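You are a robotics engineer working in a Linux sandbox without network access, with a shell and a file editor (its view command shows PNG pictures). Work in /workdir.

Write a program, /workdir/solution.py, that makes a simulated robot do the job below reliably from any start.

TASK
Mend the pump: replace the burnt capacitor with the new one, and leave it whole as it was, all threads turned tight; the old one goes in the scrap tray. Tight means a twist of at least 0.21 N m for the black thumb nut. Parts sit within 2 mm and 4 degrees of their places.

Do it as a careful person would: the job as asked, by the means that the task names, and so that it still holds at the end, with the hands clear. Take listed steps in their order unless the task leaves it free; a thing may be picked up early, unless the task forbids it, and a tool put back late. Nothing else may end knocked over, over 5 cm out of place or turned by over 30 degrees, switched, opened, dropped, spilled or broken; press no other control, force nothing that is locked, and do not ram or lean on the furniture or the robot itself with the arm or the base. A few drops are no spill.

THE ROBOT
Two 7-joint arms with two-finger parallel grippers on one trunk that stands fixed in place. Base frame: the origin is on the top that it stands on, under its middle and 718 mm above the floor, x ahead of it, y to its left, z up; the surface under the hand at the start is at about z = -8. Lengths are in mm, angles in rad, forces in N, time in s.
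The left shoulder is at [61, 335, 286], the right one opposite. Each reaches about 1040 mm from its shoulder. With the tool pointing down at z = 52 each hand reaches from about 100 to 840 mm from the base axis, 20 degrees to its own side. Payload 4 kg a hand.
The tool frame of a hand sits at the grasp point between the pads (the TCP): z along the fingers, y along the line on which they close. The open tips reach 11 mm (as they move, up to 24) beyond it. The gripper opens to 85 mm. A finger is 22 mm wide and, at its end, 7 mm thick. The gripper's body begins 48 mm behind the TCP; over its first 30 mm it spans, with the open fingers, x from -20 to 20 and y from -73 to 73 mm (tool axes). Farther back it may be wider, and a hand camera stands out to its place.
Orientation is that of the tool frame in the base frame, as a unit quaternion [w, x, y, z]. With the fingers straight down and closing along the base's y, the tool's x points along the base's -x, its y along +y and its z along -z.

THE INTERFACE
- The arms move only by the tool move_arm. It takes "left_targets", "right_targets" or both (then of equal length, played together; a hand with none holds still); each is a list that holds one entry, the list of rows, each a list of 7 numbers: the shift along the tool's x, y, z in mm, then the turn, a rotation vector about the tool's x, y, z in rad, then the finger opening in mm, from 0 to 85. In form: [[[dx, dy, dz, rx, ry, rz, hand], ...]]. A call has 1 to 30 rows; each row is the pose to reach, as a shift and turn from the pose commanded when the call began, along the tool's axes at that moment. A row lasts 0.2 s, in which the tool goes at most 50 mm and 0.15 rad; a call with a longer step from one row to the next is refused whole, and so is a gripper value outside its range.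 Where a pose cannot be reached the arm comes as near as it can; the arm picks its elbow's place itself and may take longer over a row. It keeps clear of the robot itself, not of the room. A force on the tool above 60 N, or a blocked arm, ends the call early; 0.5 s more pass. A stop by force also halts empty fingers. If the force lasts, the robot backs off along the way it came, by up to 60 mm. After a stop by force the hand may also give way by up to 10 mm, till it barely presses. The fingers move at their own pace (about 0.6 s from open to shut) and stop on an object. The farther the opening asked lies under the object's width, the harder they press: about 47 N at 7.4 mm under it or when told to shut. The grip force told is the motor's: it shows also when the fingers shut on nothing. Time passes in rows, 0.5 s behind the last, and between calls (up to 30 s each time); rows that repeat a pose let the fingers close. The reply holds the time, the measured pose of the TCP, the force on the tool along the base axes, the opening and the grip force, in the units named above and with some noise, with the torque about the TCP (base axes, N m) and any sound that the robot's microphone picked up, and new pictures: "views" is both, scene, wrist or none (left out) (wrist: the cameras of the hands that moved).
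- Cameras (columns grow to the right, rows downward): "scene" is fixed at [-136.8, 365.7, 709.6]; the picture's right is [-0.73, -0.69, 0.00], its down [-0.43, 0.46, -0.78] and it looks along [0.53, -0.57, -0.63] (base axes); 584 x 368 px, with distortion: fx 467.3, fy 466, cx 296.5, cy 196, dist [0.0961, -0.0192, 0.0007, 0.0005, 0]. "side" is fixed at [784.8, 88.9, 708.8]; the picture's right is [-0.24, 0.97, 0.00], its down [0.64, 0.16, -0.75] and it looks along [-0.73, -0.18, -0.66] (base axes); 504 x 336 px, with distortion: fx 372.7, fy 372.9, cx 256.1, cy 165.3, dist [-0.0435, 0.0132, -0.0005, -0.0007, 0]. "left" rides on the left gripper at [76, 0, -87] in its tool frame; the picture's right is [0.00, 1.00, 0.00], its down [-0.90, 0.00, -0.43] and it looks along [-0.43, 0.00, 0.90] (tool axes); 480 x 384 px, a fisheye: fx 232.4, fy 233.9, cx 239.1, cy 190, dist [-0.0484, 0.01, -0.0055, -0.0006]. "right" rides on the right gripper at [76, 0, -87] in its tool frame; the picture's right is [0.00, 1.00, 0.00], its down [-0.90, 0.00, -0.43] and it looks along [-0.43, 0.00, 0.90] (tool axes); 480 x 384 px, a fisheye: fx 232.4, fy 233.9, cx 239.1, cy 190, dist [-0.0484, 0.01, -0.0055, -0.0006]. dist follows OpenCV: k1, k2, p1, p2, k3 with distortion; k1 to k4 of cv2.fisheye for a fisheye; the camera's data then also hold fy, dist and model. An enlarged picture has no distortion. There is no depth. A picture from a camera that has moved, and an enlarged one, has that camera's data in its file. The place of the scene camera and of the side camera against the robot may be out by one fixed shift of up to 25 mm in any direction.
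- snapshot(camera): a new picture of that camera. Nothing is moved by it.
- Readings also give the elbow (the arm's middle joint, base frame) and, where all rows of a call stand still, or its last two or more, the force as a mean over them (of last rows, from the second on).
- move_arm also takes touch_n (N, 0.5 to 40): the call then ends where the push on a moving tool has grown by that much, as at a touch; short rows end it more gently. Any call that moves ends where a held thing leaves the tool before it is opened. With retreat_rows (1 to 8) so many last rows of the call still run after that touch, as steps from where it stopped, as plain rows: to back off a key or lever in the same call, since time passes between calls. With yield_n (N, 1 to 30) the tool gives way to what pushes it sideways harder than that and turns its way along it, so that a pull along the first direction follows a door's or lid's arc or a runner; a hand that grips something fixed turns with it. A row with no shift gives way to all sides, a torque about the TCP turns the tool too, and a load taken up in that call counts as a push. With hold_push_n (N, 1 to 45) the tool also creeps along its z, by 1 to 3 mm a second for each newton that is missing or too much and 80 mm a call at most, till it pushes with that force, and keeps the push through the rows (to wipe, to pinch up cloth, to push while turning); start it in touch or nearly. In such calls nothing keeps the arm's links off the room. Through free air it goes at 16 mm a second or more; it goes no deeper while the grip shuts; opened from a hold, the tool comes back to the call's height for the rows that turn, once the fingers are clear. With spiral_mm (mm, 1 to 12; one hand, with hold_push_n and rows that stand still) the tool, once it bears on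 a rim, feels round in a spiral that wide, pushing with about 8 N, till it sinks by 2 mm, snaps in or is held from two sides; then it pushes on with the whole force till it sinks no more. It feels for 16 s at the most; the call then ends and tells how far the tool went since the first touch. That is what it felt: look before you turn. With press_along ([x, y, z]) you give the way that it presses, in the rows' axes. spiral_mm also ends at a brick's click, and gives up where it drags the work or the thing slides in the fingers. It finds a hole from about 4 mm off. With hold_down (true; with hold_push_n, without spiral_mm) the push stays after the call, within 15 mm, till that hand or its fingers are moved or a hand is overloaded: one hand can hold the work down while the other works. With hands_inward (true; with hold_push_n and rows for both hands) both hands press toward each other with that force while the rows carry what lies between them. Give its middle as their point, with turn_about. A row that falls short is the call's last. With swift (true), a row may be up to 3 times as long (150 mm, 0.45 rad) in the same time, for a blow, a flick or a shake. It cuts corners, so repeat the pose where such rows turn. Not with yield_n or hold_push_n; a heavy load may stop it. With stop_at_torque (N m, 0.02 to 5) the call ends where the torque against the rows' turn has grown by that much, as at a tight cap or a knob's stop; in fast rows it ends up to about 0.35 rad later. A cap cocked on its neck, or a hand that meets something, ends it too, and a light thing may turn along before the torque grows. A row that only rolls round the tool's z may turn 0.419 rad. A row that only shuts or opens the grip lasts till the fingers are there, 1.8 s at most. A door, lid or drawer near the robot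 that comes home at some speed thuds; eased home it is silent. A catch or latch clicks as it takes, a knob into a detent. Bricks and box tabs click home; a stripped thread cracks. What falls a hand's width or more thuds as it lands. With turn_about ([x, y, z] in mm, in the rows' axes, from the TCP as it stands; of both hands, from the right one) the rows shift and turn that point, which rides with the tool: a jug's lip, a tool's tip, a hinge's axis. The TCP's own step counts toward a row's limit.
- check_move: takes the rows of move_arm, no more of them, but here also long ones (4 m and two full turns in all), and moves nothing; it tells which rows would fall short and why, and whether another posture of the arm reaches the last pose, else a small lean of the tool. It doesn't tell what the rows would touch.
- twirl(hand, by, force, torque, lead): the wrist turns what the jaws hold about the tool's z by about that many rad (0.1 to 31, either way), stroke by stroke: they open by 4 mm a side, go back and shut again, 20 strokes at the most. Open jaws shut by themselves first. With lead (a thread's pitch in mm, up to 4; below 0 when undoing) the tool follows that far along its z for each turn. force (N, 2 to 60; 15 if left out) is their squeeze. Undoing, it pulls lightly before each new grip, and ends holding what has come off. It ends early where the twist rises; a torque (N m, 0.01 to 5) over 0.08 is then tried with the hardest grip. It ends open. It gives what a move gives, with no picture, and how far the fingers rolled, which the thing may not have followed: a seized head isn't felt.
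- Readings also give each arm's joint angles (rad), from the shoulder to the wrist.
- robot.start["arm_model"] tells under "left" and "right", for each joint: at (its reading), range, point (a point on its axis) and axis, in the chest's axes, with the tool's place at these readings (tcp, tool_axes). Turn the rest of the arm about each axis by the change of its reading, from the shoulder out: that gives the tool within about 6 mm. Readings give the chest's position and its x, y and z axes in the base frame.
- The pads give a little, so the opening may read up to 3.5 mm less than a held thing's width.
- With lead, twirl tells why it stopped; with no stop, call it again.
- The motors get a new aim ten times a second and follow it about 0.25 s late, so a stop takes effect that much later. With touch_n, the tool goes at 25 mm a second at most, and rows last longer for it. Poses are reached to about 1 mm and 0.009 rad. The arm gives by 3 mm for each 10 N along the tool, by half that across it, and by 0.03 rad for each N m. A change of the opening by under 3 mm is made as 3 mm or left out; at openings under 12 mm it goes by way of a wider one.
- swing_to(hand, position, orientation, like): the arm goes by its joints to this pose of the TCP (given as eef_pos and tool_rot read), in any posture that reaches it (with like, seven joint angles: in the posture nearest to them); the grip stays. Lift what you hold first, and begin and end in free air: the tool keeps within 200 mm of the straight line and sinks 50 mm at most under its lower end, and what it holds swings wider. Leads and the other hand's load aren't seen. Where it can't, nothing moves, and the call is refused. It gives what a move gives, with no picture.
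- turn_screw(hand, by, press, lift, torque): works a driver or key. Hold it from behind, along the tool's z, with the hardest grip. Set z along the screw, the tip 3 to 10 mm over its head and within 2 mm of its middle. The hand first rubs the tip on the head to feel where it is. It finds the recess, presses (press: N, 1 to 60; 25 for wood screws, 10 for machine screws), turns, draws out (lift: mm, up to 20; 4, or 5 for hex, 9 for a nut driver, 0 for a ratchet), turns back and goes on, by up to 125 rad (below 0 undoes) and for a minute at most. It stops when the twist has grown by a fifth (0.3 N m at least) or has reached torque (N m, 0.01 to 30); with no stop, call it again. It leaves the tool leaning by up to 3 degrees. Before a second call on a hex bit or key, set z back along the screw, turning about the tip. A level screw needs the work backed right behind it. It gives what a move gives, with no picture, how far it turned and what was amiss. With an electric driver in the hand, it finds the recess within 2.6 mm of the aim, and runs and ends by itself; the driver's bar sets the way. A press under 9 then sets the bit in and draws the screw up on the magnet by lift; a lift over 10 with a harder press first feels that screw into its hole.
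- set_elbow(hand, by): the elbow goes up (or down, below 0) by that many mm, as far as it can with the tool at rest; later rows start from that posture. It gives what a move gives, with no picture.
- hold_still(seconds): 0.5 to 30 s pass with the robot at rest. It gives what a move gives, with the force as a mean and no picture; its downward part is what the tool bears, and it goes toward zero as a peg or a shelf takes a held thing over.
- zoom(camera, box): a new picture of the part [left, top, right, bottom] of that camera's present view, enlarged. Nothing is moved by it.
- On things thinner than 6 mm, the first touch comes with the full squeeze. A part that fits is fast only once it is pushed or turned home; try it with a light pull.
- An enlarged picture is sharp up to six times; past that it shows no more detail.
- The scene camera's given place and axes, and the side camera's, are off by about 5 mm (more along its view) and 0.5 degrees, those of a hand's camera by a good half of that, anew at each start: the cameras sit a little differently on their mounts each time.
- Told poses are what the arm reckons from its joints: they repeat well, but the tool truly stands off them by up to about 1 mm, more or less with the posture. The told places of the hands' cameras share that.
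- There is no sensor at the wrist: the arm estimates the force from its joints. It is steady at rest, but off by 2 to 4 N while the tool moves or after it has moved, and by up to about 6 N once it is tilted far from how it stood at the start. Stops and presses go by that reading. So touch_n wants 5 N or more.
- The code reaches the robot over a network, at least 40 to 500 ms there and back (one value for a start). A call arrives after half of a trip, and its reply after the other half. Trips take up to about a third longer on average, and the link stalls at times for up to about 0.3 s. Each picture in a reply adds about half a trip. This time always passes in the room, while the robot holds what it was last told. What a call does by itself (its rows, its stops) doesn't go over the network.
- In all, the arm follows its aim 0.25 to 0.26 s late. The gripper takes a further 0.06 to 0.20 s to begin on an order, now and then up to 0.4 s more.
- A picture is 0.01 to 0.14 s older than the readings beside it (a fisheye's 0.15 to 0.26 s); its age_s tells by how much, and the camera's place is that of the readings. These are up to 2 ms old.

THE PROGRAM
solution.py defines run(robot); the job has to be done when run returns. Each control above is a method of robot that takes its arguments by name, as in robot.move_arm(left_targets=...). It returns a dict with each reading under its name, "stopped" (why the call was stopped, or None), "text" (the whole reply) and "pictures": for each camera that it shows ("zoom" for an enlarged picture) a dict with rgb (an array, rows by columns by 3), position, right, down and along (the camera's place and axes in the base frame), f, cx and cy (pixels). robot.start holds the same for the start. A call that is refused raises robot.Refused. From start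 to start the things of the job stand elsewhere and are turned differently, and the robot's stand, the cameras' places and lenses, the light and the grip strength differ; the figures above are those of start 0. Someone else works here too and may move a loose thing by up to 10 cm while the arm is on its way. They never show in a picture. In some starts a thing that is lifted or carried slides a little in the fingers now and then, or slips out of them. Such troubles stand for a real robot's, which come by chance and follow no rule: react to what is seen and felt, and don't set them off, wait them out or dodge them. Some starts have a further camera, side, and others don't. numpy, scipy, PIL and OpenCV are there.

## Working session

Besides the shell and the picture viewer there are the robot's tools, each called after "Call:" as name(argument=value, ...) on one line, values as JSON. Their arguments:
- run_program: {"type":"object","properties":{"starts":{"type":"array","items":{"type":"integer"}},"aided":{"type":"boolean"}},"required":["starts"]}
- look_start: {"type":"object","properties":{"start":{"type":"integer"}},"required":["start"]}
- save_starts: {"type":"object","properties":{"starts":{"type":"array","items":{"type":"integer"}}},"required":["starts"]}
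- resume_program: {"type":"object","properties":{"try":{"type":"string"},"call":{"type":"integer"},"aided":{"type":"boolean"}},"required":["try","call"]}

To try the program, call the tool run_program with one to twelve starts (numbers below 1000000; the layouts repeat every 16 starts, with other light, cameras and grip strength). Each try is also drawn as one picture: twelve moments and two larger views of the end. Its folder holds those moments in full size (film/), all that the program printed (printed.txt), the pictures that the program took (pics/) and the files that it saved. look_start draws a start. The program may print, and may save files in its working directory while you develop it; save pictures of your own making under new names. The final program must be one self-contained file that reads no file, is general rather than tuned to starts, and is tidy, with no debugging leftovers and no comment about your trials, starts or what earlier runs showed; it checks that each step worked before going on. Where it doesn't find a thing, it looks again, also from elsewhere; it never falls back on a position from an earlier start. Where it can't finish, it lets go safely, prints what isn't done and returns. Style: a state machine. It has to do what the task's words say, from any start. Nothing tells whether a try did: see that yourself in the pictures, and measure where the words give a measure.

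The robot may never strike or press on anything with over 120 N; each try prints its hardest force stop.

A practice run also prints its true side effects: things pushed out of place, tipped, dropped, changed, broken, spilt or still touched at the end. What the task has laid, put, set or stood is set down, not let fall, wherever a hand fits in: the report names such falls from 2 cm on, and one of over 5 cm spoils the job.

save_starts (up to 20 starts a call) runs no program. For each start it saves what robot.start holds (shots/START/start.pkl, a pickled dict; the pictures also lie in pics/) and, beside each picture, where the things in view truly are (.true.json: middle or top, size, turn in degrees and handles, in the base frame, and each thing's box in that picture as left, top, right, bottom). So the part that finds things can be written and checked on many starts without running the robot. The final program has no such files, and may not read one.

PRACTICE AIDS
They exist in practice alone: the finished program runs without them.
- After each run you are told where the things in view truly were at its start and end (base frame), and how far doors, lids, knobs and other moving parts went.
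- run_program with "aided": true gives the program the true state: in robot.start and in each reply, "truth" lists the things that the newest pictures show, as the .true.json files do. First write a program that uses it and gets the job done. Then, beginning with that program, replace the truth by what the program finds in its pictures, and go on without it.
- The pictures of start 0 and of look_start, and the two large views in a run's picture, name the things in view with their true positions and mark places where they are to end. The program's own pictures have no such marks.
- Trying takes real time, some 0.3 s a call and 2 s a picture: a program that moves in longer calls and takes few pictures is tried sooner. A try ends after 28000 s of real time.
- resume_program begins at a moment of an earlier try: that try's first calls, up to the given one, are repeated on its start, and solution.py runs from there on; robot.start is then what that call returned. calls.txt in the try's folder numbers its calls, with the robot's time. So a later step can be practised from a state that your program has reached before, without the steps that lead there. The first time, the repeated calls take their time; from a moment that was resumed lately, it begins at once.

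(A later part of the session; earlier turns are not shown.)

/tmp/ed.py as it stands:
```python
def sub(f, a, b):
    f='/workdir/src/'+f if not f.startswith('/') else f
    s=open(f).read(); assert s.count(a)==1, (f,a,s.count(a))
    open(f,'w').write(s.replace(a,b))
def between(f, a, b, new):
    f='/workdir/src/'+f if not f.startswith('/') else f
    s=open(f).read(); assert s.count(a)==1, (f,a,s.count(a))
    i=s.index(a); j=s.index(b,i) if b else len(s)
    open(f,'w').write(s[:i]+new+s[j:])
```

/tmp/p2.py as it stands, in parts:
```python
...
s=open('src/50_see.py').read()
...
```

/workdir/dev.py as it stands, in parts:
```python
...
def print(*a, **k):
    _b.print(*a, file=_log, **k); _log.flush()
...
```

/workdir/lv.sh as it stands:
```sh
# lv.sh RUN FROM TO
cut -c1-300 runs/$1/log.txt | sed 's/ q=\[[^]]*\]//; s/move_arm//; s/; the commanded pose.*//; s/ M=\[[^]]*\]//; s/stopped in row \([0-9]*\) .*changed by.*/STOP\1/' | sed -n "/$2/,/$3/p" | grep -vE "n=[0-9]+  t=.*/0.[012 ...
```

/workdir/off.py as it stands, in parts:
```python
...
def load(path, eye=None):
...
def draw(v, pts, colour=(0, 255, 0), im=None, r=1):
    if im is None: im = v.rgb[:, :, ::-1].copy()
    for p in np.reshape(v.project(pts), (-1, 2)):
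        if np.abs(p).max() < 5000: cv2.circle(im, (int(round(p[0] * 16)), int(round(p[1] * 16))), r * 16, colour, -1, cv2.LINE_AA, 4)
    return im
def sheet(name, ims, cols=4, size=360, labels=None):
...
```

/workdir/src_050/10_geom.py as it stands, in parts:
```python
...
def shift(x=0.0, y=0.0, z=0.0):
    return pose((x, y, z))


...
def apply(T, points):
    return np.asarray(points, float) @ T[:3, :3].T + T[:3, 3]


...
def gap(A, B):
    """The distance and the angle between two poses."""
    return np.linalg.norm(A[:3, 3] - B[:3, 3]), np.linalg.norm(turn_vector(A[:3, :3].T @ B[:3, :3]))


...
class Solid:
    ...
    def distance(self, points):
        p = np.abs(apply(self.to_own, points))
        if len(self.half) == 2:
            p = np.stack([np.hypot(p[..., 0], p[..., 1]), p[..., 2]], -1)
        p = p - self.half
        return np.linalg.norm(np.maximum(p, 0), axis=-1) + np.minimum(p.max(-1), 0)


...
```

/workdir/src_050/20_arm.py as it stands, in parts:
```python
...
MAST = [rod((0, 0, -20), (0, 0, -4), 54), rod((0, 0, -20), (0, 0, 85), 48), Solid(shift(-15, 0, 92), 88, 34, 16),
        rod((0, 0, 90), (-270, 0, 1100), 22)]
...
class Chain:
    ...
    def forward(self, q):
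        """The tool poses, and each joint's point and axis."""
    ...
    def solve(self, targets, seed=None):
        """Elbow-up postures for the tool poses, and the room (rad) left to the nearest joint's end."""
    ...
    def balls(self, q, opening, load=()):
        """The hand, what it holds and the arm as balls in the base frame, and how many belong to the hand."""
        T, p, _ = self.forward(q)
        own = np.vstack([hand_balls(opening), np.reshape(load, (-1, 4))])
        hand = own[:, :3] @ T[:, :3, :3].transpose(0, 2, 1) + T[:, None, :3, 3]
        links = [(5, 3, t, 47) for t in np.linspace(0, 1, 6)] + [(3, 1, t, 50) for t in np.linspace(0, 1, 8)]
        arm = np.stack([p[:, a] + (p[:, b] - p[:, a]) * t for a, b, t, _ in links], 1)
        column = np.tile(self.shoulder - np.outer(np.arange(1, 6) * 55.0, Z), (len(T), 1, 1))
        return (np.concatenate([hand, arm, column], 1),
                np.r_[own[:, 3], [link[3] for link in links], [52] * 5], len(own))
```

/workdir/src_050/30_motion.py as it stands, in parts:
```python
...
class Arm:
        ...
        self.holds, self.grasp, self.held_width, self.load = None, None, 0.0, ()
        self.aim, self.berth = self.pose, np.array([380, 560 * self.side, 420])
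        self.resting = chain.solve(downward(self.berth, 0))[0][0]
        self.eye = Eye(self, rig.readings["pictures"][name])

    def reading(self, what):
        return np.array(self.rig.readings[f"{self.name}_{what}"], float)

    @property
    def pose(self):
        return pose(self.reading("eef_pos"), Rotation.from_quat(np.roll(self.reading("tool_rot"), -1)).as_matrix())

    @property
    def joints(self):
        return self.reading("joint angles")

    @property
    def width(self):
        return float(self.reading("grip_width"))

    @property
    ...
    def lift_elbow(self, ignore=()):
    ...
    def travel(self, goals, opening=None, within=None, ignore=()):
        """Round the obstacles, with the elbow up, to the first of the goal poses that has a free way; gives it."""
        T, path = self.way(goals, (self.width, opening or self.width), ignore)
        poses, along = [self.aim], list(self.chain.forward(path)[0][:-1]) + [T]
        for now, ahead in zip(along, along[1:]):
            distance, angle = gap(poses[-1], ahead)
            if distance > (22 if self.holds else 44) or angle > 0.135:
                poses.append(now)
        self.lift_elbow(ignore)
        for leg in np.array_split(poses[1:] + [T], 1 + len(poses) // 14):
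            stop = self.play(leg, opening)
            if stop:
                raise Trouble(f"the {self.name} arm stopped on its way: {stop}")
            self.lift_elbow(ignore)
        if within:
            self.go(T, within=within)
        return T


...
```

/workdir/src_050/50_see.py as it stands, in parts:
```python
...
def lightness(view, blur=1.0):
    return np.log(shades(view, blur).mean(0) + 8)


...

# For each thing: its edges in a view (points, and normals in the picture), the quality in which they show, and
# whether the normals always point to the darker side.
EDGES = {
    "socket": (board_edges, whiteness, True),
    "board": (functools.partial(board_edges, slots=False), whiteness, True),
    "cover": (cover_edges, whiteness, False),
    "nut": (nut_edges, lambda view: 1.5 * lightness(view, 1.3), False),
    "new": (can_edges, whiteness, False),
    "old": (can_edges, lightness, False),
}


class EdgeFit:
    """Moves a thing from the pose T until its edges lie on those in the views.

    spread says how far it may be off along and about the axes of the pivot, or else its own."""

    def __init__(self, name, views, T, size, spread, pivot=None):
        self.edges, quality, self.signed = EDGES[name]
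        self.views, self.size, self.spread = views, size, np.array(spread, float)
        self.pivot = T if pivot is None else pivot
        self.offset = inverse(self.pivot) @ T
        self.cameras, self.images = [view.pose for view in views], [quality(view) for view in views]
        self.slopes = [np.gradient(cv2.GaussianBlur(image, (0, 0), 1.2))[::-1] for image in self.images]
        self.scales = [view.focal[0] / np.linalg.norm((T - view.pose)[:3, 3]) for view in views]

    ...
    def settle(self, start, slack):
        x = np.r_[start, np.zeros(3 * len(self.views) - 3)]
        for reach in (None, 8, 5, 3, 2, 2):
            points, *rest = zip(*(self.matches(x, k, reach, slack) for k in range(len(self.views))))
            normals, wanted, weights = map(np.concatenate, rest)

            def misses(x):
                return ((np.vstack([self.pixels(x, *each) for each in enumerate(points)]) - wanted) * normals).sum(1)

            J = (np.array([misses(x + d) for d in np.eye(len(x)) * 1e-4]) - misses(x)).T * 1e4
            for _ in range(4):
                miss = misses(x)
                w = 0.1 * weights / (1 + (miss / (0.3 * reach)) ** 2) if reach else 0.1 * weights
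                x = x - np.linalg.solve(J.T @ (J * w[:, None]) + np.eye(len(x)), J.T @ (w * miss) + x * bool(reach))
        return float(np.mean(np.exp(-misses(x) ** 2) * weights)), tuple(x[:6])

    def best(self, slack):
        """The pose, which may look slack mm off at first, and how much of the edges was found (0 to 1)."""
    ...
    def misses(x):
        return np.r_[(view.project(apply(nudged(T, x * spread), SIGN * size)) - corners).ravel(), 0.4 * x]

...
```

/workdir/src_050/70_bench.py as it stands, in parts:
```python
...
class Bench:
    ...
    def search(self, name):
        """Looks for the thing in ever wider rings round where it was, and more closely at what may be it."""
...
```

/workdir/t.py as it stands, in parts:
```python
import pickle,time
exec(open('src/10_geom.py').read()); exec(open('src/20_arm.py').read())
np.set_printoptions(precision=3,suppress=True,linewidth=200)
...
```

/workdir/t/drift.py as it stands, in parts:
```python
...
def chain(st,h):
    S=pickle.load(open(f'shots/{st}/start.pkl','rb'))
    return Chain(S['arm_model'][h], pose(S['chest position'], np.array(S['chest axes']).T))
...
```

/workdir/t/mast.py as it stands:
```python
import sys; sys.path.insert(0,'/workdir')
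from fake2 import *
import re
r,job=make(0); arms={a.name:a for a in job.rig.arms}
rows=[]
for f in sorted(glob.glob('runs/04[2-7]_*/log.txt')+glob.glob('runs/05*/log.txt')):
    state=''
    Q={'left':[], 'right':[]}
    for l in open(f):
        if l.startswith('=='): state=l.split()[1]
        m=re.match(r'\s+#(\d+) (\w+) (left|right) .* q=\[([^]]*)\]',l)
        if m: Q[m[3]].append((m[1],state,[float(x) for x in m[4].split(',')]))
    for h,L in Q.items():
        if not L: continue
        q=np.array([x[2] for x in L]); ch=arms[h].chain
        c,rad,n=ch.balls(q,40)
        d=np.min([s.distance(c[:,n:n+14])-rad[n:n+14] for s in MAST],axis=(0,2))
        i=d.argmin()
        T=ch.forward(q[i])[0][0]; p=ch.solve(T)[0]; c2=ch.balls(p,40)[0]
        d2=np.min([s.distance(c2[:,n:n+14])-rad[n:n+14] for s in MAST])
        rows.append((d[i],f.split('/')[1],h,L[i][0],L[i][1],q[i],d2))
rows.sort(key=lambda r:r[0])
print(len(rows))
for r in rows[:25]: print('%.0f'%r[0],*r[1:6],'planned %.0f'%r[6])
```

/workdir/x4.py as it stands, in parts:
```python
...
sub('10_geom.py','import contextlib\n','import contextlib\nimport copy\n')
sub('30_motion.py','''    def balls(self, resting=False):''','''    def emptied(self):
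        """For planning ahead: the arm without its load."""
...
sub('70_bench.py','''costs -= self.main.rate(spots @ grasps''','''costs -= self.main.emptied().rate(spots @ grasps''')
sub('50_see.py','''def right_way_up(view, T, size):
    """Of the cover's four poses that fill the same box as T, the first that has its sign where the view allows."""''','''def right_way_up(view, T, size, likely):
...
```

```bash
cd /workdir && cat >> t/mast.py <<'E'
print()
cases=[('left',[1.79, 0.96, 0.44, 1.64, 0.96, 0.38, -1.99]),('left',[1.79, 0.99, 0.47, 1.56, 0.74, 0.44, -1.84]),('left',[1.8, 0.99, 0.49, 1.56, 0.69, 0.44, -1.8]),('left',[1.79, 1.06, 0.61, 1.47, 0.4, 0.28, -1.38]),('left',[1.77, 1.04, 0.57, 1.46, 0.4, 0.29, -1.35])]+[(r[2],r[5]) for r in rows[:16]]
for h,q in cases:
    ch=arms[h].chain; q=np.array(q); c,rad,n=ch.balls(q,40); c=c[0]
    D=np.array([s.distance(c[n-8:n+14])-rad[n-8:n+14] for s in MAST]); s,k=np.unravel_index(D.argmin(),D.shape)
    T,p,ax=ch.forward(q)
    o=arms[h].other; oc,orad,_=o.chain.balls(o.resting,85)
    G=np.linalg.norm(c[:n+14,None]-oc[0],axis=-1)-rad[:n+14,None]-orad; a,b=np.unravel_index(G.argmin(),G.shape)
    print(h,'%.0f'%D.min(),'solid',s,'ball',k-8,c[n-8+k].round(),'wrist',p[0,5].round(),'other arm %.0f'%G.min(),a-n,b-len(orad))
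E
OMP_NUM_THREADS=1 python3 t/mast.py | tail -21
```

```text
left 32 solid 3 ball 6 [ -9.  -9. 525.] wrist [  83. -180.  277.] other arm 45 -5 -5
left 28 solid 3 ball 6 [-11. -16. 514.] wrist [  88. -200.  279.] other arm 34 -5 -5
left 25 solid 3 ball 6 [-14. -16. 514.] wrist [  89. -200.  281.] other arm 34 -5 -5
left 23 solid 3 ball 6 [-14. -32. 488.] wrist [ 122. -220.  277.] other arm 33 -4 -5
left 31 solid 3 ball 6 [ -6. -29. 496.] wrist [ 121. -223.  283.] other arm 30 -5 -5
right -2 solid 3 ball 2 [-56. -35. 521.] wrist [-14.  57. 447.] other arm 15 -3 -7
right 0 solid 3 ball 2 [-53. -34. 521.] wrist [-12.  58. 446.] other arm 15 -3 -7
right 0 solid 3 ball 2 [-53. -34. 521.] wrist [-12.  58. 446.] other arm 15 -3 -7
right 1 solid 3 ball 1 [-33.  11. 484.] wrist [-15.  57. 446.] other arm 15 -3 -7
left 17 solid 3 ball 3 [-34. -44. 502.] wrist [ -69. -177.  373.] other arm 99 -26 -5
left 23 solid 3 ball 6 [-14. -32. 488.] wrist [ 122. -220.  277.] other arm 33 -4 -5
right 24 solid 3 ball 3 [-30.  17. 554.] wrist [-26. 178. 456.] other arm 34 -3 -5
right 24 solid 3 ball 3 [-37.  57. 513.] wrist [-81. 205. 405.] other arm 57 -9 -5
right 24 solid 3 ball 3 [-30.  23. 552.] wrist [-77. 176. 452.] other arm 71 -9 -6
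left 25 solid 3 ball 6 [-14. -16. 514.] wrist [  89. -200.  281.] other arm 34 -5 -5
left 27 solid 3 ball 6 [-10. -30. 492.] wrist [ 119. -223.  279.] other arm 29 -5 -5
right 32 solid 3 ball 0 [-15. -15. 533.] wrist [-15. -15. 533.] other arm 176 -3 -6
right 33 solid 3 ball 0 [-14. -15. 531.] wrist [-14. -15. 531.] other arm 176 -3 -6
left 33 solid 3 ball 4 [-23.  27. 556.] wrist [  83. -135.  395.] other arm 80 -9 -5
right 35 solid 3 ball 0 [-12. -16. 532.] wrist [-12. -16. 532.] other arm 176 -3 -6
left 43 solid 3 ball 3 [-23.  24. 598.] wrist [   5. -147.  526.] other arm 85 -9 -7
```

View /workdir/start0/pics/000_side.png

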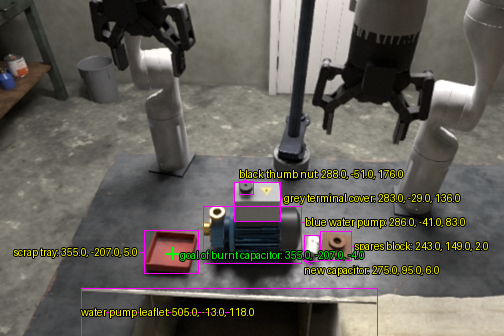

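```bash
cd /workdir && cat > x5.py <<'E'
from ed import *
sub('20_arm.py','''        links = [(5, 3, t, 47) for t in np.linspace(0, 1, 6)] + [(3, 1, t, 50) for t in np.linspace(0, 1, 8)]
''','''        links = [(5, 3, t, 47) for t in np.linspace(0, 1, 6)] + [(3, 1, t, 50 if t else 80) for t in np.linspace(0, 1, 8)]
''')
sub('30_motion.py','''    @property
    def wound(self):
        """Left to itself, the elbow swings out and down as the hand moves and rolls."""
        return np.abs(self.joints - self.posture).max() > 0.6
''','''    def slack(self, q):
        """How far the joints may stray from each of these postures: the nearer the arm is to the mast, the less."""
        centres, radii, n = self.chain.balls(q, 0)
        return np.clip((MAST[-1].distance(centres[:, n:]) - radii[n:]).min(1) / 250, 0.15, 0.6)

    @property
    def wound(self):
        """Left to itself, the elbow swings out and down as the hand moves and rolls."""
        return np.abs(self.joints - self.posture).max() > self.slack(self.joints)[0]
''')
sub('30_motion.py','''        self.lift_elbow(ignore)
        for leg in np.array_split(poses[1:] + [T], 1 + len(poses) // 14):
''','''        poses = np.array(poses[1:] + [T])
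        stray = np.cumsum(0.042 / self.slack(self.chain.solve(poses)[0]))
        self.lift_elbow(ignore)
        for leg in np.split(poses, np.searchsorted(stray, np.linspace(0, stray[-1], 2 + int(stray[-1]))[1:-1])):
''')
E
PYTHONPATH=. python3 x5.py
(OMP_NUM_THREADS=1 python3 t/dry.py 0 1 2 3 4 5 6 7 > /tmp/d1 2>&1 &  OMP_NUM_THREADS=1 python3 t/dry.py 8 9 10 11 12 13 14 15 > /tmp/d2 2>&1; wait); cat /tmp/d1 /tmp/d2 | cut -c1-250
cat > t/falls.py <<'E'
import glob,re,numpy as np
np.set_printoptions(precision=0,suppress=True)
num=lambda s:np.array([float(x) for x in re.findall(r'-?[\d.]+(?:e-?\d+)?',s)])
for f in sorted(glob.glob('runs/0[2-5]*/log.txt')):
    L=open(f).read().split('\n'); pump=None; last=None
    for i,l in enumerate(L):
        if l.startswith('   place pump'): pump=num(l)
        m=re.search(r' p=\[([^]]*)\]',l)
        if m: last=num(m[1])
        m=re.match(r'!! TROUBLE (\w+) the (nut|new|old) slipped',l)
        if m:
            to=None
            k=next((j for j in range(i,len(L)) if L[j].startswith('== recover')),len(L))
            for l2 in L[k:]:
                if l2.startswith('   place '+m[2]): to=num(l2); break
            x=pump[3:6]; y=np.cross([0,0,1],x); d=last-pump[:3]
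            print(f.split('/')[1],m[1],m[2],'hand',last,'rel',np.array([d@x,d@y,d[2]]),'to',None if to is None else (to[:3], round(np.linalg.norm((to[:3]-last)[:2])), round(to[8],1)))
E
python3 t/falls.py
```

```text
0 1 right {'l': 8, 'r': 8} 373 21s nut [ 78. 159.] cover [ 138. -103.] press [14.  6.] z[-0.  -0.7 -0.7] RELAY right 55 to [ 213. -253.    1.] meet [ 410. -144.  198.] TROUBLE tighten: the nut is not tight yet @['tighten']
1 1 right {'l': 8, 'r': 8} 383 21s nut [ 44. 151.] cover [ 344. -111.] press [14.  6.] z[-0.  -0.7 -0.7] RELAY right 55 to [  93. -124.    3.] meet [410. -43. 198.] TROUBLE tighten: the nut is not tight yet @['tighten']
2 1 left {'r': 8, 'l': 8} 350 23s nut [ 142. -114.] cover [152. -35.] press [-11.  14.] z[-0.8 -0.3 -0.5] meet [410.  34. 210.] TROUBLE tighten: the nut is not tight yet @['tighten']
3 1 left {'r': 8, 'l': 8} 341 10s nut [ 273. -103.] cover [303. -36.] press [-7. 13.] z[-0.3 -0.8 -0.5] meet [410.  45. 199.] TROUBLE tighten: the nut is not tight yet @['tighten']
4 1 left {'r': 8, 'l': 8} 450 19s nut [177.  -6.] cover [ 49. 547.] press [ -6. -16.] z[ 0.4  0.9 -0.4] RELAY right 64 to [158. 151.   1.] meet [118.  27. 217.] TROUBLE tighten: the nut is not tight yet @['tighten']
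5 1 left {'r': 8, 'l': 8} 348 11s nut [ 307. -149.] cover [  17. -191.] press [-10.  15.] z[-0.9 -0.4 -0.4] meet [ 340. -155.  199.] TROUBLE tighten: the nut is not tight yet @['tighten']
6 1 right {'l': 8, 'r': 8} 371 17s nut [ 26. 140.] cover [245. -82.] press [15.  7.] z[-0.  -0.7 -0.7] RELAY right 30 to [292.  52.   3.] meet [340. -35. 211.] TROUBLE tighten: the nut is not tight yet @['tighten']
7 1 left {'r': 8, 'l': 8} 341 21s nut [ 176. -192.] cover [ 116. -126.] press [-7. 14.] z[-0.3 -0.8 -0.5] meet [410. -66. 211.] TROUBLE tighten: the nut is not tight yet @['tighten']
8 1 right {'l': 8, 'r': 8} 337 13s nut [162. 208.] cover [ 33. 130.] press [ -8. -14.] z[-0.3  0.8 -0.5] meet [116.  68. 291.] TROUBLE tighten: the nut is not tight yet @['tighten']
9 1 left {'r': 8, 'l': 8} 361 12s nut [ 311. -144.] cover [  30. -164.] press [-7. 14.] z[-0.4 -0.9 -0.4] meet [340. 134. 210.] TROUBLE tighten: the nut is not tight yet @['tighten']
10 1 left {'r': 8, 'l': 8} 332 26s nut [ 136. -146.] cover [  26. -187.] press [-9. 14.] z[-0.7 -0.7 -0.4] meet [340. 134. 210.] TROUBLE tighten: the nut is not tight yet @['tighten']
11 1 left {'r': 8, 'l': 8} 384 16s nut [ 204. -276.] cover [ 342. -196.] press [-10. -15.] z[-0.9  0.4 -0.4] meet [ 410. -166.  211.] TROUBLE tighten: the nut is not tight yet @['tighten']
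12 1 left {'r': 8, 'l': 8} 349 12s nut [ 325. -146.] cover [  43. -166.] press [-8. 15.] z[-0.7 -0.7 -0.4] meet [410. -66. 210.] TROUBLE tighten: the nut is not tight yet @['tighten']
13 1 left {'r': 8, 'l': 8} 335 27s nut [ 141. -160.] cover [ 341. -112.] press [-7. 14.] z[-0.3 -0.8 -0.5] meet [340. 134. 211.] TROUBLE tighten: the nut is not tight yet @['tighten']
14 1 left {'r': 8, 'l': 8} 351 14s nut [  78. -154.] cover [306. -85.] press [-10.  16.] z[-0.8 -0.3 -0.5] meet [ 340. -155.  199.] TROUBLE tighten: the nut is not tight yet @['tighten']
15 1 left {'r': 8, 'l': 8} 330 14s nut [ 116. -136.] cover [ 168. -226.] press [-9. 15.] z[-0.9 -0.4 -0.4] meet [340. 133. 210.] TROUBLE tighten: the nut is not tight yet @['tighten']
020_start36 pick_new new hand [28. 96. 70.] rel [-323.  124. -121.] to (array([36., 57., 10.]), 39, np.float64(-0.0))
020_start36 start_nut nut hand [286. 169. 192.] rel [-204. -115.    0.] to (array([286., 148.,  -7.]), 21, np.float64(1.0))
020_start48 hand_over new hand [ 248. -100.  204.] rel [ 39. -51.  37.] to (array([ 244., -356.,    8.]), 255, np.float64(-0.0))
022_start54 pick_new new hand [343. 149.  74.] rel [-176.  158. -108.] to (array([380., 164.,  10.]), 39, np.float64(-0.0))
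023_start71 park_nut nut hand [ 170. -109.  224.] rel [ 80. -85.  47.] to (array([ 170., -108.,   -3.]), 1, np.float64(1.0))
025_start100 relay_new new hand [ -8. 117.  57.] rel [-317.  125. -135.] to (array([  6., 127.,  10.]), 17, np.float64(-0.0))
025_start100 start_nut nut hand [251.  66. 130.] rel [-289. -140.  -62.] to (array([305., 122.,  -6.]), 78, np.float64(1.0))
025_start100 start_nut nut hand [317. 168. 118.] rel [-171. -172.  -74.] to (array([314., 146.,  -7.]), 22, np.float64(1.0))
025_start76 park_nut nut hand [  55. -148.  116.] rel [  61. -150.  -64.] to (array([ -11., -100.,   -0.]), 81, np.float64(1.0))
025_start88 hand_over new hand [ -11. -110.  214.] rel [-149.  134.   26.] to (array([-74., -64.,  15.]), 79, np.float64(-0.0))
025_start88 hand_over new hand [ 339. -228.  181.] rel [-242. -224.   -7.] to (array([ 317., -231.,   15.]), 22, np.float64(0.0))
037_start102 start_nut nut hand [181. 201. 121.] rel [-184.  -15.  -62.] to (array([ 33., 235.,  11.]), 152, np.float64(-1.0))
037_start102 park_nut nut hand [273. -27.  83.] rel [ 11. 135. -99.] to (array([306., -25.,  -5.]), 33, np.float64(1.0))
037_start98 park_nut nut hand [ 142. -115.   70.] rel [  82. -154. -105.] to (array([ 141., -122.,   -1.]), 6, np.float64(1.0))
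038_start110 start_nut nut hand [  77. -156.  120.] rel [ -69. -137.  -62.] to (array([  76., -157.,   -1.]), 1, np.float64(1.0))
039_start117 park_nut nut hand [ 97. 150.  61.] rel [-273.   43. -111.] to (array([114., 132.,  -8.]), 25, np.float64(1.0))
039_start123 pick_new new hand [305.  86.  77.] rel [  45.  259. -104.] to (array([311., 148.,  13.]), 62, np.float64(-0.0))
039_start132 relay_new new hand [168. 140.  68.] rel [-244.  -35. -122.] to (array([ 56., 114.,   7.]), 115, np.float64(0.0))
039_start132 start_nut nut hand [286. 197. 206.] rel [-158. -128.   16.] to (array([231., 153.,   9.]), 70, np.float64(-1.0))
040_start132 start_nut nut hand [285. 192. 204.] rel [-159. -128.   14.] to (array([285., 192., -11.]), 0, np.float64(1.0))
042_start133 park_nut nut hand [118.  99. 135.] rel [-218.   44.  -39.] to (array([124.,  80.,  -7.]), 19, np.float64(1.0))
047_start160 park_nut nut hand [ 48. 160.  42.] rel [-262. -183. -124.] to (array([ 49., 159.,  -7.]), 1, np.float64(1.0))
047_start160 hand_over new hand [ 264. -147.  153.] rel [ 88. -46. -14.] to (array([ 252., -259.,    6.]), 113, np.float64(0.0))
047_start167 scrap_old old hand [ 252. -221.  148.] rel [179.  12. -31.] to (array([ 217., -166.,   10.]), 65, np.float64(-0.0))
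047_start180 check_blades new hand [159. 140. 200.] rel [-245.  -27.    9.] to (array([142.,  75.,   9.]), 67, np.float64(-0.0))
051_start200 park_nut nut hand [162. 209.  68.] rel [ 182.  -19. -119.] to (array([161., 208.,  -2.]), 1, np.float64(1.0))
051_start200 start_nut nut hand [164. 112. 208.] rel [ 87. -27.  22.] to (array([164., 112.,  -3.]), 0, np.float64(1.0))
```

```bash
cd /workdir && cat > t/cb.py <<'E'
import glob,re,sys,numpy as np
np.set_printoptions(precision=1,suppress=True,linewidth=200)
num=lambda s:np.array([float(x) for x in re.findall(r'-?[\d.]+(?:e-?\d+)?',s)])
for f in sorted(glob.glob(f'runs/{sys.argv[1]}/log.txt')):
    st='';out=[];tw=[]
    for l in open(f):
        if l.startswith('=='): st=l.split()[1]
        if 'fit board' in l: out.append('board '+' '.join(l.split()[4:]).split('turned')[0])
        if st=='fit_cover' and "'touch_n': 12" in l: out.append(str(num(re.search(r' p=\[([^]]*)\]',l)[1])))
        if st=='tighten' and 'move_arm' in l and ' n=1 ' in l:
            w=num(re.search(r' w=(\S*)',l)[1]); tw.append((w[1]>5,num(re.search(r' M=\[([^]]*)\]',l)[1])[2]))
    tw=np.array(tw)
    if len(tw):
        g=tw[tw[:,0]>0,1][1:]; o=tw[tw[:,0]==0,1][-26:-1]
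        out.append(f'| wring {len(g)} {g[-25:].mean()-o.mean():.2f} max {g.max():.2f}')
    print(f.split('/')[1],*out)
E
python3 t/cb.py '051_*'; ./lv.sh 051_start162 "== fit_cover #25" "== take_nut" | grep -E "^==|place cover|TROUBLE|STOP|left the"
```

```text
051_start161 board 0.51 moved [0.53 1.09 0.06]  board 0.63 moved [0.07 0.93 0.08]  [223.1  48.5 163.5] | wring 44 0.36 max 0.77
051_start162 board 0.51 moved [0.16 0.11 0.06]  board 0.50 moved [0.01 0.2 0.07]  board 0.54 moved [-0.27 0.09 0.07]  [290.9  -1.8 168.8] | wring 25 0.36 max 0.51
051_start163 board 0.76 moved [ 0.07 -0.65 0.07]  board 0.80 moved [-0.12 0.3 0.06]  [127.7   9.4 169. ] | wring 27 0.36 max 0.53
051_start165 board 0.68 moved [-0.08 -0.39 0.1 ]  board 0.69 moved [0.73 0.21 0.09]  [147.  -94.  168.1] | wring 45 0.37 max 0.78
051_start169 board 0.77 moved [0.19 1.49 0.06]  board 0.87 moved [-0.06 0.59 0.08]  [193.5 -31.6 165. ] | wring 25 0.43 max 0.56
051_start170 board 0.90 moved [ 0.72 1.12 -0.03]  board 0.90 moved [-0.54 0.62 -0.05]  [262.5  27.  169.8] | wring 33 0.36 max 0.78
051_start171 board 0.62 moved [-0.97 0.5 0.07]  board 0.71 moved [-0.02 0.21 0.09]  [ 182.6 -150.2  172.8] | wring 25 0.37 max 0.59
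051_start172 board 0.82 moved [-0.17 -0.99 0.04]  board 0.85 moved [-0.28 -0. 0.04]  board 0.83 moved [ 0.33 -0.18 0.05]  board 0.93 moved [-0.06 -0. 0.04]  [205.3 -60.1 172.4] | wring 25 0.37 max 0.66
051_start173 board 0.77 moved [-0.54 1.07 0.1 ]  board 0.83 moved [ 0.63 -0.16 0.09]  [238.5  41.5 173.6] | wring 25 0.45 max 0.96
051_start174 board 0.71 moved [ 0.38 -0.47 0.07]  board 0.77 moved [ 0.01 -0.13 0.07]  [ 221.8 -161.6  173.6] | wring 25 0.52 max 0.84
051_start196 board 0.73 moved [ 0.41 -0.12 0.11]  board 0.70 moved [-0.73 -0.49 0.07]  [201.  364.7 178.4] | wring 29 0.35 max 0.55
051_start200 board 0.49 moved [ 0.28 -0.1 0.06]  board 0.68 moved [ 0.1 -1.39 0.07]  [130.5   4.2 179. ]
== fit_cover #251 t=693.6 main=left size=0.964 table=-1.4 cpu=103
  #252  left n=10  t=701.9 p=[143.4, -136.0, 189.2] F=[-0.1, -0.1, -1.4] w=49.2/0.1 stopped in row 10 (left hand): the held thing left the tool
!! TROUBLE fit_cover the cover slipped out of the left hand ['fit_cover', 'travel', 'play']
== recover #252 t=701.9 main=left size=0.964 table=-1.4 cpu=104
   place cover [106.6  -45.15  26.07] x [-1.    0.06 -0.  ] z [0.06 1.   0.  ]
== take_cover #256 t=708.3 main=left size=0.964 table=-1.4 cpu=108
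== turn_cover #256 t=708.3 main=left size=0.964 table=-1.4 cpu=108
   place cover [106.28 -45.09  26.02] x [-1.    0.06 -0.  ] z [0.06 1.   0.  ]
== park_cover #263 t=727.0 main=left size=0.964 table=-1.4 cpu=112
  #268  left n=16 {'touch_n': 7.0} t=742.4 p=[52.4, -145.4, 50.4] F=[0.3, 0.5, -2.6] w=60.4/17.7 STOP6
   place cover [  74.85 -175.98   32.4 ] x [ 1. -0. -0.] z [-0. -1.  0.]
== take_cover #270 t=744.9 main=left size=0.964 table=-1.4 cpu=113
== turn_cover #270 t=744.9 main=left size=0.964 table=-1.4 cpu=113
   place cover [  75.72 -174.44   26.08] x [ 1.   -0.01  0.  ] z [-0.01 -1.    0.  ]
== park_cover #278 t=763.5 main=left size=0.964 table=-1.4 cpu=118
  #283  left n=16 {'touch_n': 7.0} t=782.1 p=[142.6, 139.3, 56.6] F=[-1.4, 0.1, 0.7] w=60.8/17.1 STOP11
   place cover [173.08 154.75  66.81] x [-0.  0.  1.] z [1. 0. 0.]
== take_cover #285 t=784.7 main=left size=0.964 table=-1.4 cpu=122
== turn_cover #285 t=784.7 main=left size=0.964 table=-1.4 cpu=122
   place cover [172.37 163.22  66.23] x [ 0. -0.  1.] z [ 1.    0.04 -0.  ]
== park_cover #295 t=806.6 main=left size=0.964 table=-1.4 cpu=126
  #301  left n=15 {'touch_n': 7.0} t=826.3 p=[86.8, -174.5, 49.7] F=[-1.2, -1.4, -0.9] w=54.4/17.4 STOP5
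   place cover [  75.08 -175.2    66.75] x [ 1. -0. -0.] z [ 0. -0.  1.]
== take_cover #303 t=829.5 main=left size=0.964 table=-1.4 cpu=129
   place cover [  68.76 -174.32   60.08] x [ 1. -0.  0.] z [-0.  0.  1.]
== fit_cover #321 t=871.8 main=left size=0.964 table=-1.4 cpu=135
  #331  left n=24 {'touch_n': 12} t=908.1 p=[290.9, -1.8, 168.8] F=[-1.2, 0.6, 0.1] w=54.4/18.6 STOP21
   place cover [292.41 -24.76 174.97] x [ 0.07 -1.   -0.  ] z [-0. -0.  1.]
== take_nut #335 t=911.8 main=left size=0.964 table=-1.4 cpu=140
```

```bash
cd /workdir && for k in board socket; do echo $k; grep -H "fit $k 1" runs/0[3-5]*/log.txt | awk '{print $6, $1}' | sort | sed 's/runs.//; s/.log.txt://' | awk '{a[NR]=$0} END{for(i=1;i<=12;i++) printf "%s; ", a[i]; print "\n n=" NR, "median", a[int(NR/2)]}'; done; grep -h "^!! TROUBLE" runs/0[3-5]*/log.txt | sed 's/\[.*//; s/left\|right/X/g; s/row [0-9]*/row/' | cut -c1-120 | sort | uniq -c | sort -rn
```

```text
board
0.45 047_start180; 0.46 047_start180; 0.49 042_start148; 0.49 047_start180; 0.49 051_start200; 0.50 031_start116; 0.50 047_start166; 0.50 047_start180; 0.50 051_start162; 0.51 038_start109; 0.51 047_start166; 0.51 047_start167; 
 n=208 median 0.72 046_start142
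socket
0.48 038_start109; 0.48 047_start180; 0.49 047_start166; 0.50 038_start109; 0.52 042_start133; 0.54 031_start90; 0.54 042_start135; 0.56 042_start139; 0.56 046_start150; 0.57 037_start101; 0.57 039_start122; 0.57 047_start159; 
 n=100 median 0.67 031_start81
     24 !! TROUBLE take_nut the X hand finds no room there 
     18 !! TROUBLE recover the nut is not where it was 
     12 !! TROUBLE pick_new the X hand met something on its way in 
     10 !! TROUBLE fit_cover the cover does not go in 
      8 !! TROUBLE turn_cover the X hand finds no room there 
      8 !! TROUBLE tighten the nut is not to be seen on the stud 
      8 !! TROUBLE recover the cover is not where it was 
      8 !! TROUBLE pull_old the X hand finds no room there 
      8 !! TROUBLE pick_new the new is not where it was 
      7 !! TROUBLE take_cover the cover is not where it was 
      6 !! TROUBLE take_nut the nut is not where it was 
      6 !! TROUBLE take_cover the cover slipped out of the X hand 
      6 !! TROUBLE plug_in the new capacitor has rolled in the fingers 
      6 !! TROUBLE park_nut the nut slipped out of the X hand 
      5 !! TROUBLE take_cover the X hand met something on its way in 
      5 !! TROUBLE start_nut the nut slipped out of the X hand 
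      4 !! TROUBLE take_nut the X hand has no proper hold of the nut 
      3 !! TROUBLE tighten the nut is not where it was 
      3 !! TROUBLE pick_new the X hand finds no room there 
      3 !! TROUBLE park_cover the cover slipped out of the X hand 
      3 !! TROUBLE fit_cover the cover slipped out of the X hand 
      2 !! TROUBLE take_cover the X hand has no proper hold of the cover 
      2 !! TROUBLE park_cover the X hand finds no room there 
      2 !! TROUBLE park_cover something is in the way of the cover 
      1 !! TROUBLE turn_cover the cover slipped out of the X hand 
      1 !! TROUBLE take_cover the X hand finds no room there 
      1 !! TROUBLE scrap_old the old slipped out of the X hand 
      1 !! TROUBLE scrap_old the X arm stopped short: stopped in row (X hand): the arm was blocked; the commanded pose is now th
      1 !! TROUBLE relay_new the new slipped out of the X hand 
      1 !! TROUBLE pick_new the new slipped out of the X hand 
      1 !! TROUBLE hand_over the new slipped out of the X hand 
      1 !! TROUBLE fit_cover the cover does not sit on the pump 
      1 !! TROUBLE check_blades the new slipped out of the X hand 
```

```bash
cd /workdir && cat t/bf.py | head -30; cat > t/bl.py <<'E'
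import sys,re; sys.path.insert(0,'/workdir')
from off import *
rows=[]
for f in sorted(glob.glob('runs/04[2-7]*/log.txt')+glob.glob('runs/051*/log.txt')+glob.glob('runs/038*/log.txt')):
    for l in open(f):
        if l.startswith('  picture'): pic=l.split()[1]
        m=re.match(r'\s+fit (board|socket) 1 found ([\d.]+)',l)
        if m and 'fit_cover' not in pic: rows.append((float(m[2]),m[1],os.path.dirname(f)+'/'+pic))
rows.sort(); ims=[];labs=[]
for s,k,p in rows[:12]:
    v=load(p); T,found=EdgeFit(k,[v],v.places['pump'],v.size,[6, 6, 0.3, 1e-4, 1e-4, 0.06]).best(8)
    pts,_=EDGES[k][0](v,T,v.size)
    ims.append(draw(v,apply(T,pts),(0,0,255))); labs.append(f'{p[5:]} {found:.2f}')
sheet('a',ims,4,400,labs)
E
OMP_NUM_THREADS=1 python3 t/bl.py
```

```text
import re,glob,numpy as np,pickle
np.set_printoptions(precision=1,suppress=True)
rows=[]
for f in sorted(glob.glob('runs/03[1-9]*/log.txt')+glob.glob('runs/04*/log.txt')):
    L=open(f).read()
    fin=sorted(glob.glob(f[:-7]+'job*take_nut.pk'))
    if not fin: continue
    P=pickle.load(open(fin[-1],'rb'))['places']
    for s in [s.split('\n== ')[0] for s in L.split('== fit_cover')[1:2]]:
        m=re.search(r'fit board 1 found ([\d.]+) moved \[(.*?)\]',s)
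        pp=re.search(r'place pump \[(.*?)\]',s)
        if not m or not pp: continue
        mv=np.array(m[2].split(),float); p=np.array(pp[1].split(),float); R=P['pump'][:3,:3]
        rows.append((float(m[1]),f[5:17],int(f.split('start')[1].split('/')[0])%16,(mv@R)[:2],((p-P['cover'][:3,3])@R)[:2],((p-mv-P['cover'][:3,3])@R)[:2],s.count("'touch_n': 12}"),'TROUBLE' in s))
rows.sort(key=lambda r:r[0])
for r in rows:
    if r[0]<0.62 or r[6]>2 or np.abs(r[3]).max()>1.5: print(*r)
print(len(rows),'with look',np.mean([r[4] for r in rows],0),np.std([r[4] for r in rows],0).round(2)*10,'without',np.mean([r[5] for r in rows],0),np.std([r[5] for r in rows],0).round(2)*10)
print(np.bincount([r[6] for r in rows]))
```

View /workdir/view/a.png

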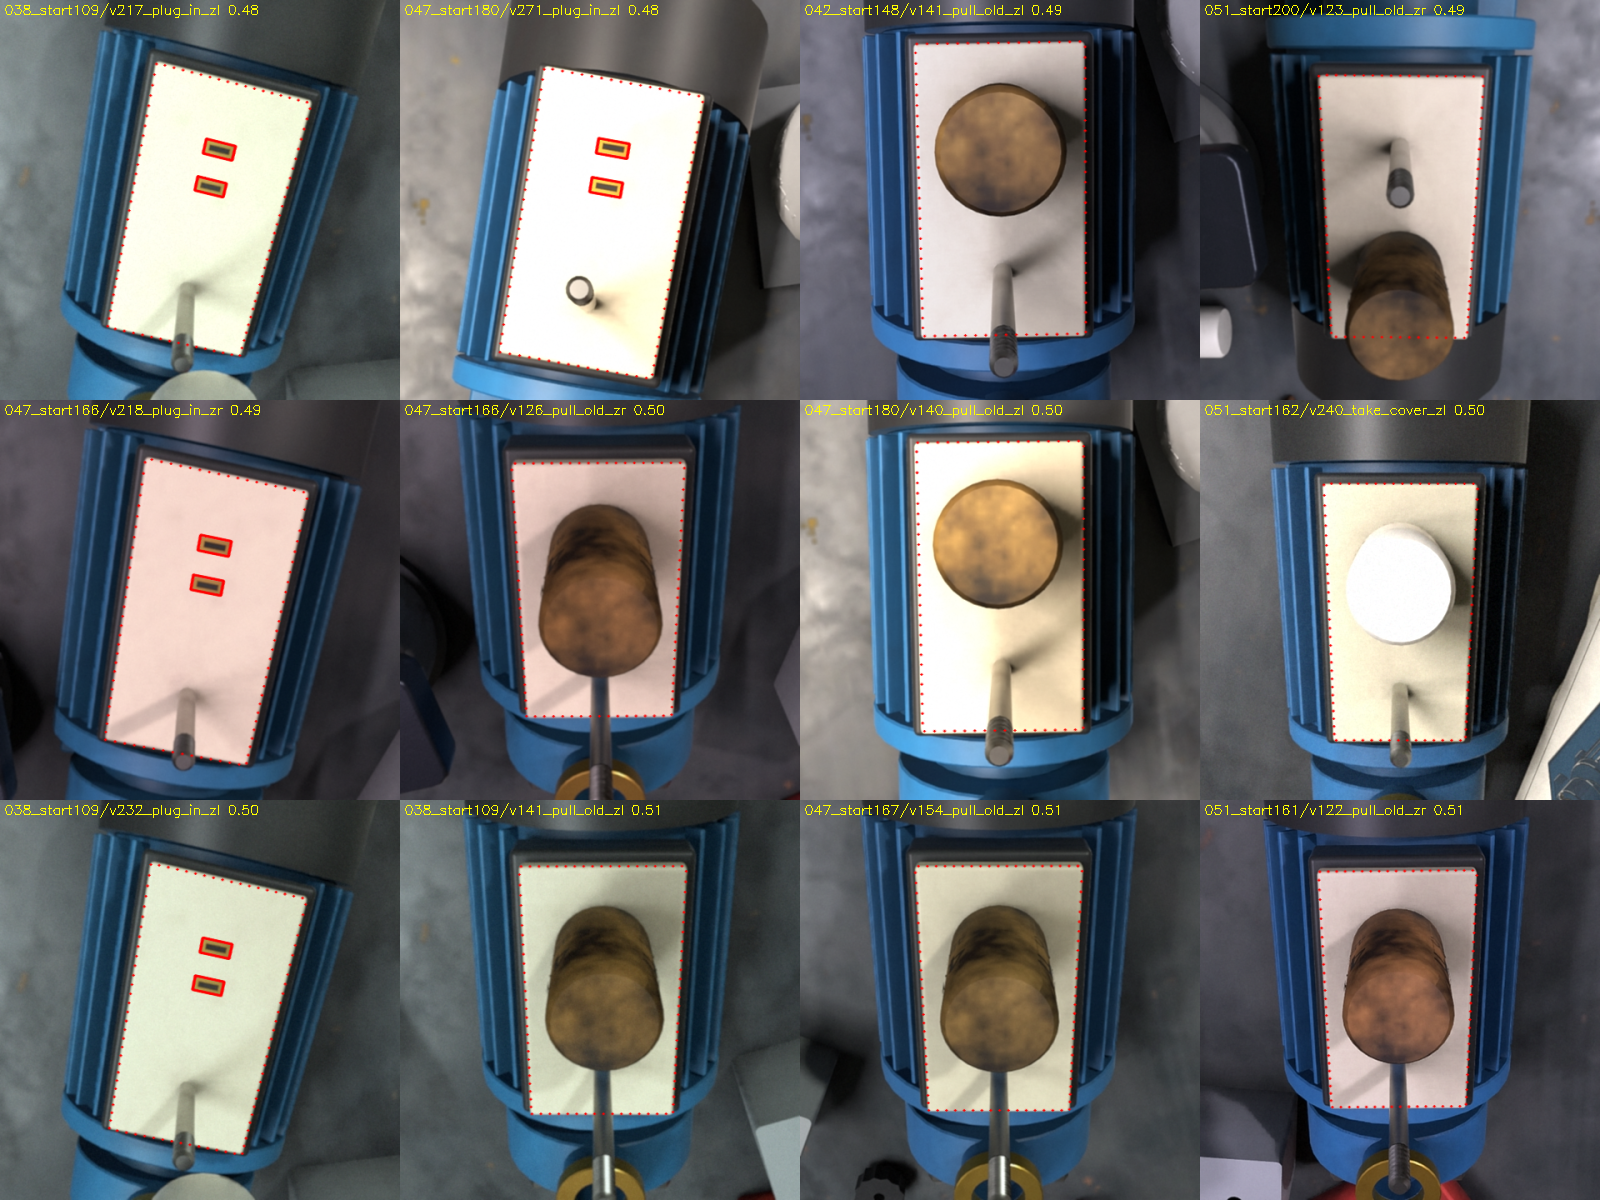

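```bash
cd /workdir && cat > x6.py <<'E'
from ed import *
between('50_see.py','# For each thing: its edges in a view','class EdgeFit:','''# For each thing: its edges in a view (points, and normals in the picture), the quality in which they show,
# whether the normals always point to the darker side, and by how many pixels they may be off.
EDGES = {
    "socket": (board_edges, whiteness, True, 2),
    "board": (functools.partial(board_edges, slots=False), whiteness, True, 2),
    "cover": (cover_edges, whiteness, False, 1),
    "nut": (nut_edges, lambda view: 1.5 * lightness(view, 1.3), False, 1),
    "new": (can_edges, whiteness, False, 1),
    "old": (can_edges, lightness, False, 1),
}


''')
sub('50_see.py','self.edges, quality, self.signed = EDGES[name]','self.edges, quality, self.signed, self.tolerance = EDGES[name]')
sub('50_see.py','np.exp(-misses(x) ** 2) * weights','np.exp(-(misses(x) / self.tolerance) ** 2) * weights')
E
cat ed.py; PYTHONPATH=. python3 x6.py; grep -n -A14 "^EDGES" src/50_see.py
cat > t/bl2.py <<'E'
exec(open('t/bl.py').read().split('rows.sort()')[0])
rows.sort(); rng=np.random.default_rng(0)
for s,k,p in rows[:14]+rows[14::16]:
    v=load(p); o=[]
    for D in (np.eye(4),shift(x=20),shift(x=-30),shift(y=20),shift(30,30),shift(-40,60)):
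        T,found=EdgeFit(k,[v],v.places['pump']@D,v.size,[6, 6, 0.3, 1e-4, 1e-4, 0.06]).best(8)
        o.append('%.2f(%.0f)'%(found,gap(T,v.places['pump'])[0]))
    print(k,s,*o)
E
OMP_NUM_THREADS=1 python3 t/bl2.py
```

```text
def sub(f, a, b):
    f='/workdir/src/'+f if not f.startswith('/') else f
    s=open(f).read(); assert s.count(a)==1, (f,a,s.count(a))
    open(f,'w').write(s.replace(a,b))
def between(f, a, b, new):
    f='/workdir/src/'+f if not f.startswith('/') else f
    s=open(f).read(); assert s.count(a)==1, (f,a,s.count(a))
    i=s.index(a); j=s.index(b,i) if b else len(s)
    open(f,'w').write(s[:i]+new+s[j:])
158:EDGES = {
159-    "socket": (board_edges, whiteness, True, 2),
160-    "board": (functools.partial(board_edges, slots=False), whiteness, True, 2),
161-    "cover": (cover_edges, whiteness, False, 1),
162-    "nut": (nut_edges, lambda view: 1.5 * lightness(view, 1.3), False, 1),
163-    "new": (can_edges, whiteness, False, 1),
164-    "old": (can_edges, lightness, False, 1),
165-}
166-
167-
168-class EdgeFit:
169-    """Moves a thing from the pose T until its edges lie on those in the views.
170-
171-    spread says how far it may be off along and about the axes of the pivot, or else its own."""
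172-
socket 0.48 0.79(1) 0.78(1) 0.77(1) 0.29(28) 0.27(33) 0.12(66)
socket 0.48 0.75(2) 0.75(2) 0.74(2) 0.76(2) 0.22(37) 0.27(55)
board 0.49 0.63(1) 0.64(1) 0.63(1) 0.61(1) 0.59(1) 0.22(71)
board 0.49 0.71(0) 0.71(0) 0.40(26) 0.72(0) 0.55(16) 0.25(69)
socket 0.49 0.77(1) 0.77(1) 0.76(1) 0.32(29) 0.30(61) 0.29(40)
board 0.5 0.67(0) 0.66(0) 0.42(29) 0.66(1) 0.34(30) 0.24(65)
board 0.5 0.64(1) 0.61(1) 0.62(2) 0.61(2) 0.58(1) 0.20(70)
board 0.5 0.73(0) 0.73(0) 0.71(0) 0.70(0) 0.69(0) 0.29(70)
socket 0.5 0.80(0) 0.80(0) 0.78(0) 0.30(28) 0.31(36) 0.24(43)
board 0.51 0.80(1) 0.82(1) 0.70(2) 0.77(0) 0.36(34) 0.26(61)
board 0.51 0.79(1) 0.80(1) 0.70(1) 0.75(1) 0.24(46) 0.24(63)
board 0.51 0.69(1) 0.71(1) 0.63(2) 0.67(1) 0.43(26) 0.26(70)
board 0.51 0.72(0) 0.72(0) 0.72(0) 0.71(0) 0.32(31) 0.29(72)
board 0.52 0.74(0) 0.74(0) 0.73(0) 0.75(0) 0.34(29) 0.23(70)
socket 0.52 0.79(0) 0.80(0) 0.78(0) 0.33(29) 0.33(29) 0.27(39)
socket 0.59 0.83(1) 0.83(1) 0.82(1) 0.29(30) 0.29(30) 0.26(38)
socket 0.64 0.88(1) 0.87(1) 0.87(1) 0.28(38) 0.27(71) 0.25(58)
board 0.68 0.82(1) 0.81(1) 0.48(20) 0.81(1) 0.70(17) 0.21(71)
board 0.71 0.90(1) 0.90(1) 0.89(1) 0.89(1) 0.26(38) 0.23(67)
socket 0.74 0.91(2) 0.91(2) 0.91(2) 0.28(30) 0.29(34) 0.16(76)
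socket 0.78 0.94(1) 0.94(1) 0.93(1) 0.37(31) 0.36(36) 0.23(69)
socket 0.83 0.95(2) 0.95(2) 0.95(2) 0.34(30) 0.33(50) 0.13(53)
```

```bash
cd /workdir && cat > t/mg.py <<'E'
import glob,re,collections
D=collections.defaultdict(list)
for f in sorted(glob.glob('runs/039*/log.txt')+glob.glob('runs/04[2-7]*/log.txt')+glob.glob('runs/051*/log.txt')):
    cur=None
    def flush():
        if cur:
            for k,v in cur[1].items(): D[(cur[0].split('_',1)[1][:-3],k,len(v) if len(v)!=7 else 'grasp')].append((max(v),f[5:].split('/')[0].replace('_start','_')+'/'+cur[0][1:4]))
    for l in open(f):
        if l.startswith('  picture'): flush(); cur=(l.split()[1],collections.defaultdict(list))
        m=re.match(r'\s+fit (\w+) \d found ([\d.]+)',l)
        if m and cur: cur[1][m[1]].append(float(m[2]))
        m=re.match(r'\s+blades ([\d.]+)',l)
        if m and cur: cur[1]['blades'].append(float(m[1]))
    flush()
for k,v in sorted(D.items(),key=str):
    v.sort()
    if len(v)>8 and k[0]!='recover': print(*k,'n',len(v),'med',v[len(v)//2][0],*[f'{a}:{b}' for a,b in v[:5]])
E
python3 t/mg.py
```

```text
check_blades blades 1 n 63 med 0.66 0.59:042_139/225 0.6:039_132/228 0.61:039_117/196 0.61:051_165/205 0.62:046_140/207
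check_blades new grasp n 63 med 0.63 0.48:051_172/200 0.49:046_147/207 0.55:046_146/205 0.55:047_180/264 0.56:047_153/204
fit_cover board 1 n 54 med 0.76 0.45:047_180/444 0.46:047_180/383 0.49:047_180/471 0.51:047_166/259 0.53:042_138/267
fit_cover cover grasp n 66 med 0.69 0.56:042_137/258 0.58:046_142/263 0.59:046_147/244 0.6:046_140/246 0.61:047_184/245
hand_over blades 1 n 62 med 0.69 0.54:047_160/218 0.56:046_144/202 0.6:042_139/206 0.6:051_171/221 0.61:039_118/192
hand_over new grasp n 61 med 0.61 0.48:039_126/196 0.48:051_163/191 0.51:046_147/190 0.52:039_118/196 0.53:042_131/192
hand_over new 1 n 61 med 0.65 0.36:047_157/202 0.37:046_141/198 0.38:046_147/194 0.41:047_158/211 0.49:047_180/210
pick_new blades 2 n 159 med 0.67 0.09:039_125/183 0.16:051_163/176 0.18:046_140/175 0.2:042_131/177 0.21:051_200/162
pick_new new grasp n 77 med 0.64 0.42:039_132/189 0.54:046_144/201 0.55:039_124/177 0.56:047_167/218 0.56:051_163/186
pick_new new 2 n 160 med 0.82 0.2:039_125/183 0.62:042_138/194 0.64:047_154/191 0.65:039_126/183 0.66:046_142/199
plug_in new grasp n 63 med 0.68 0.51:047_180/273 0.56:047_159/209 0.57:042_135/233 0.57:047_155/239 0.59:042_128/227
plug_in socket 1 n 63 med 0.67 0.48:047_180/271 0.49:047_166/218 0.52:042_133/211 0.54:042_135/231 0.56:042_139/231
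pull_old board 1 n 60 med 0.69 0.49:042_148/141 0.49:051_200/123 0.5:047_166/126 0.5:047_180/140 0.51:047_167/154
start_nut nut grasp n 58 med 0.75 0.63:047_180/501 0.64:039_127/261 0.64:051_162/385 0.65:047_159/263 0.66:042_138/293
take_cover board 1 n 15 med 0.77 0.5:051_162/240 0.54:051_162/308 0.63:051_161/240 0.68:051_200/239 0.69:051_165/240
take_cover cover grasp n 122 med 0.69 0.54:042_137/253 0.56:046_142/259 0.58:046_147/128 0.58:047_158/273 0.59:051_200/249
take_nut nut 2 n 67 med 0.8 0.54:042_137/272 0.62:042_135/289 0.62:051_162/357 0.63:046_151/301 0.63:051_162/343
tighten nut 1 n 106 med 0.79 0.56:042_137/301 0.64:042_135/321 0.68:051_173/299 0.7:039_117/276 0.7:042_128/405
unscrew nut grasp n 60 med 0.73 0.58:042_137/112 0.59:051_200/099 0.63:047_184/097 0.65:042_128/099 0.66:046_145/098
unscrew nut 1 n 107 med 0.85 0.64:047_155/077 0.73:047_155/117 0.74:039_132/081 0.74:047_184/069 0.75:039_152/070
```

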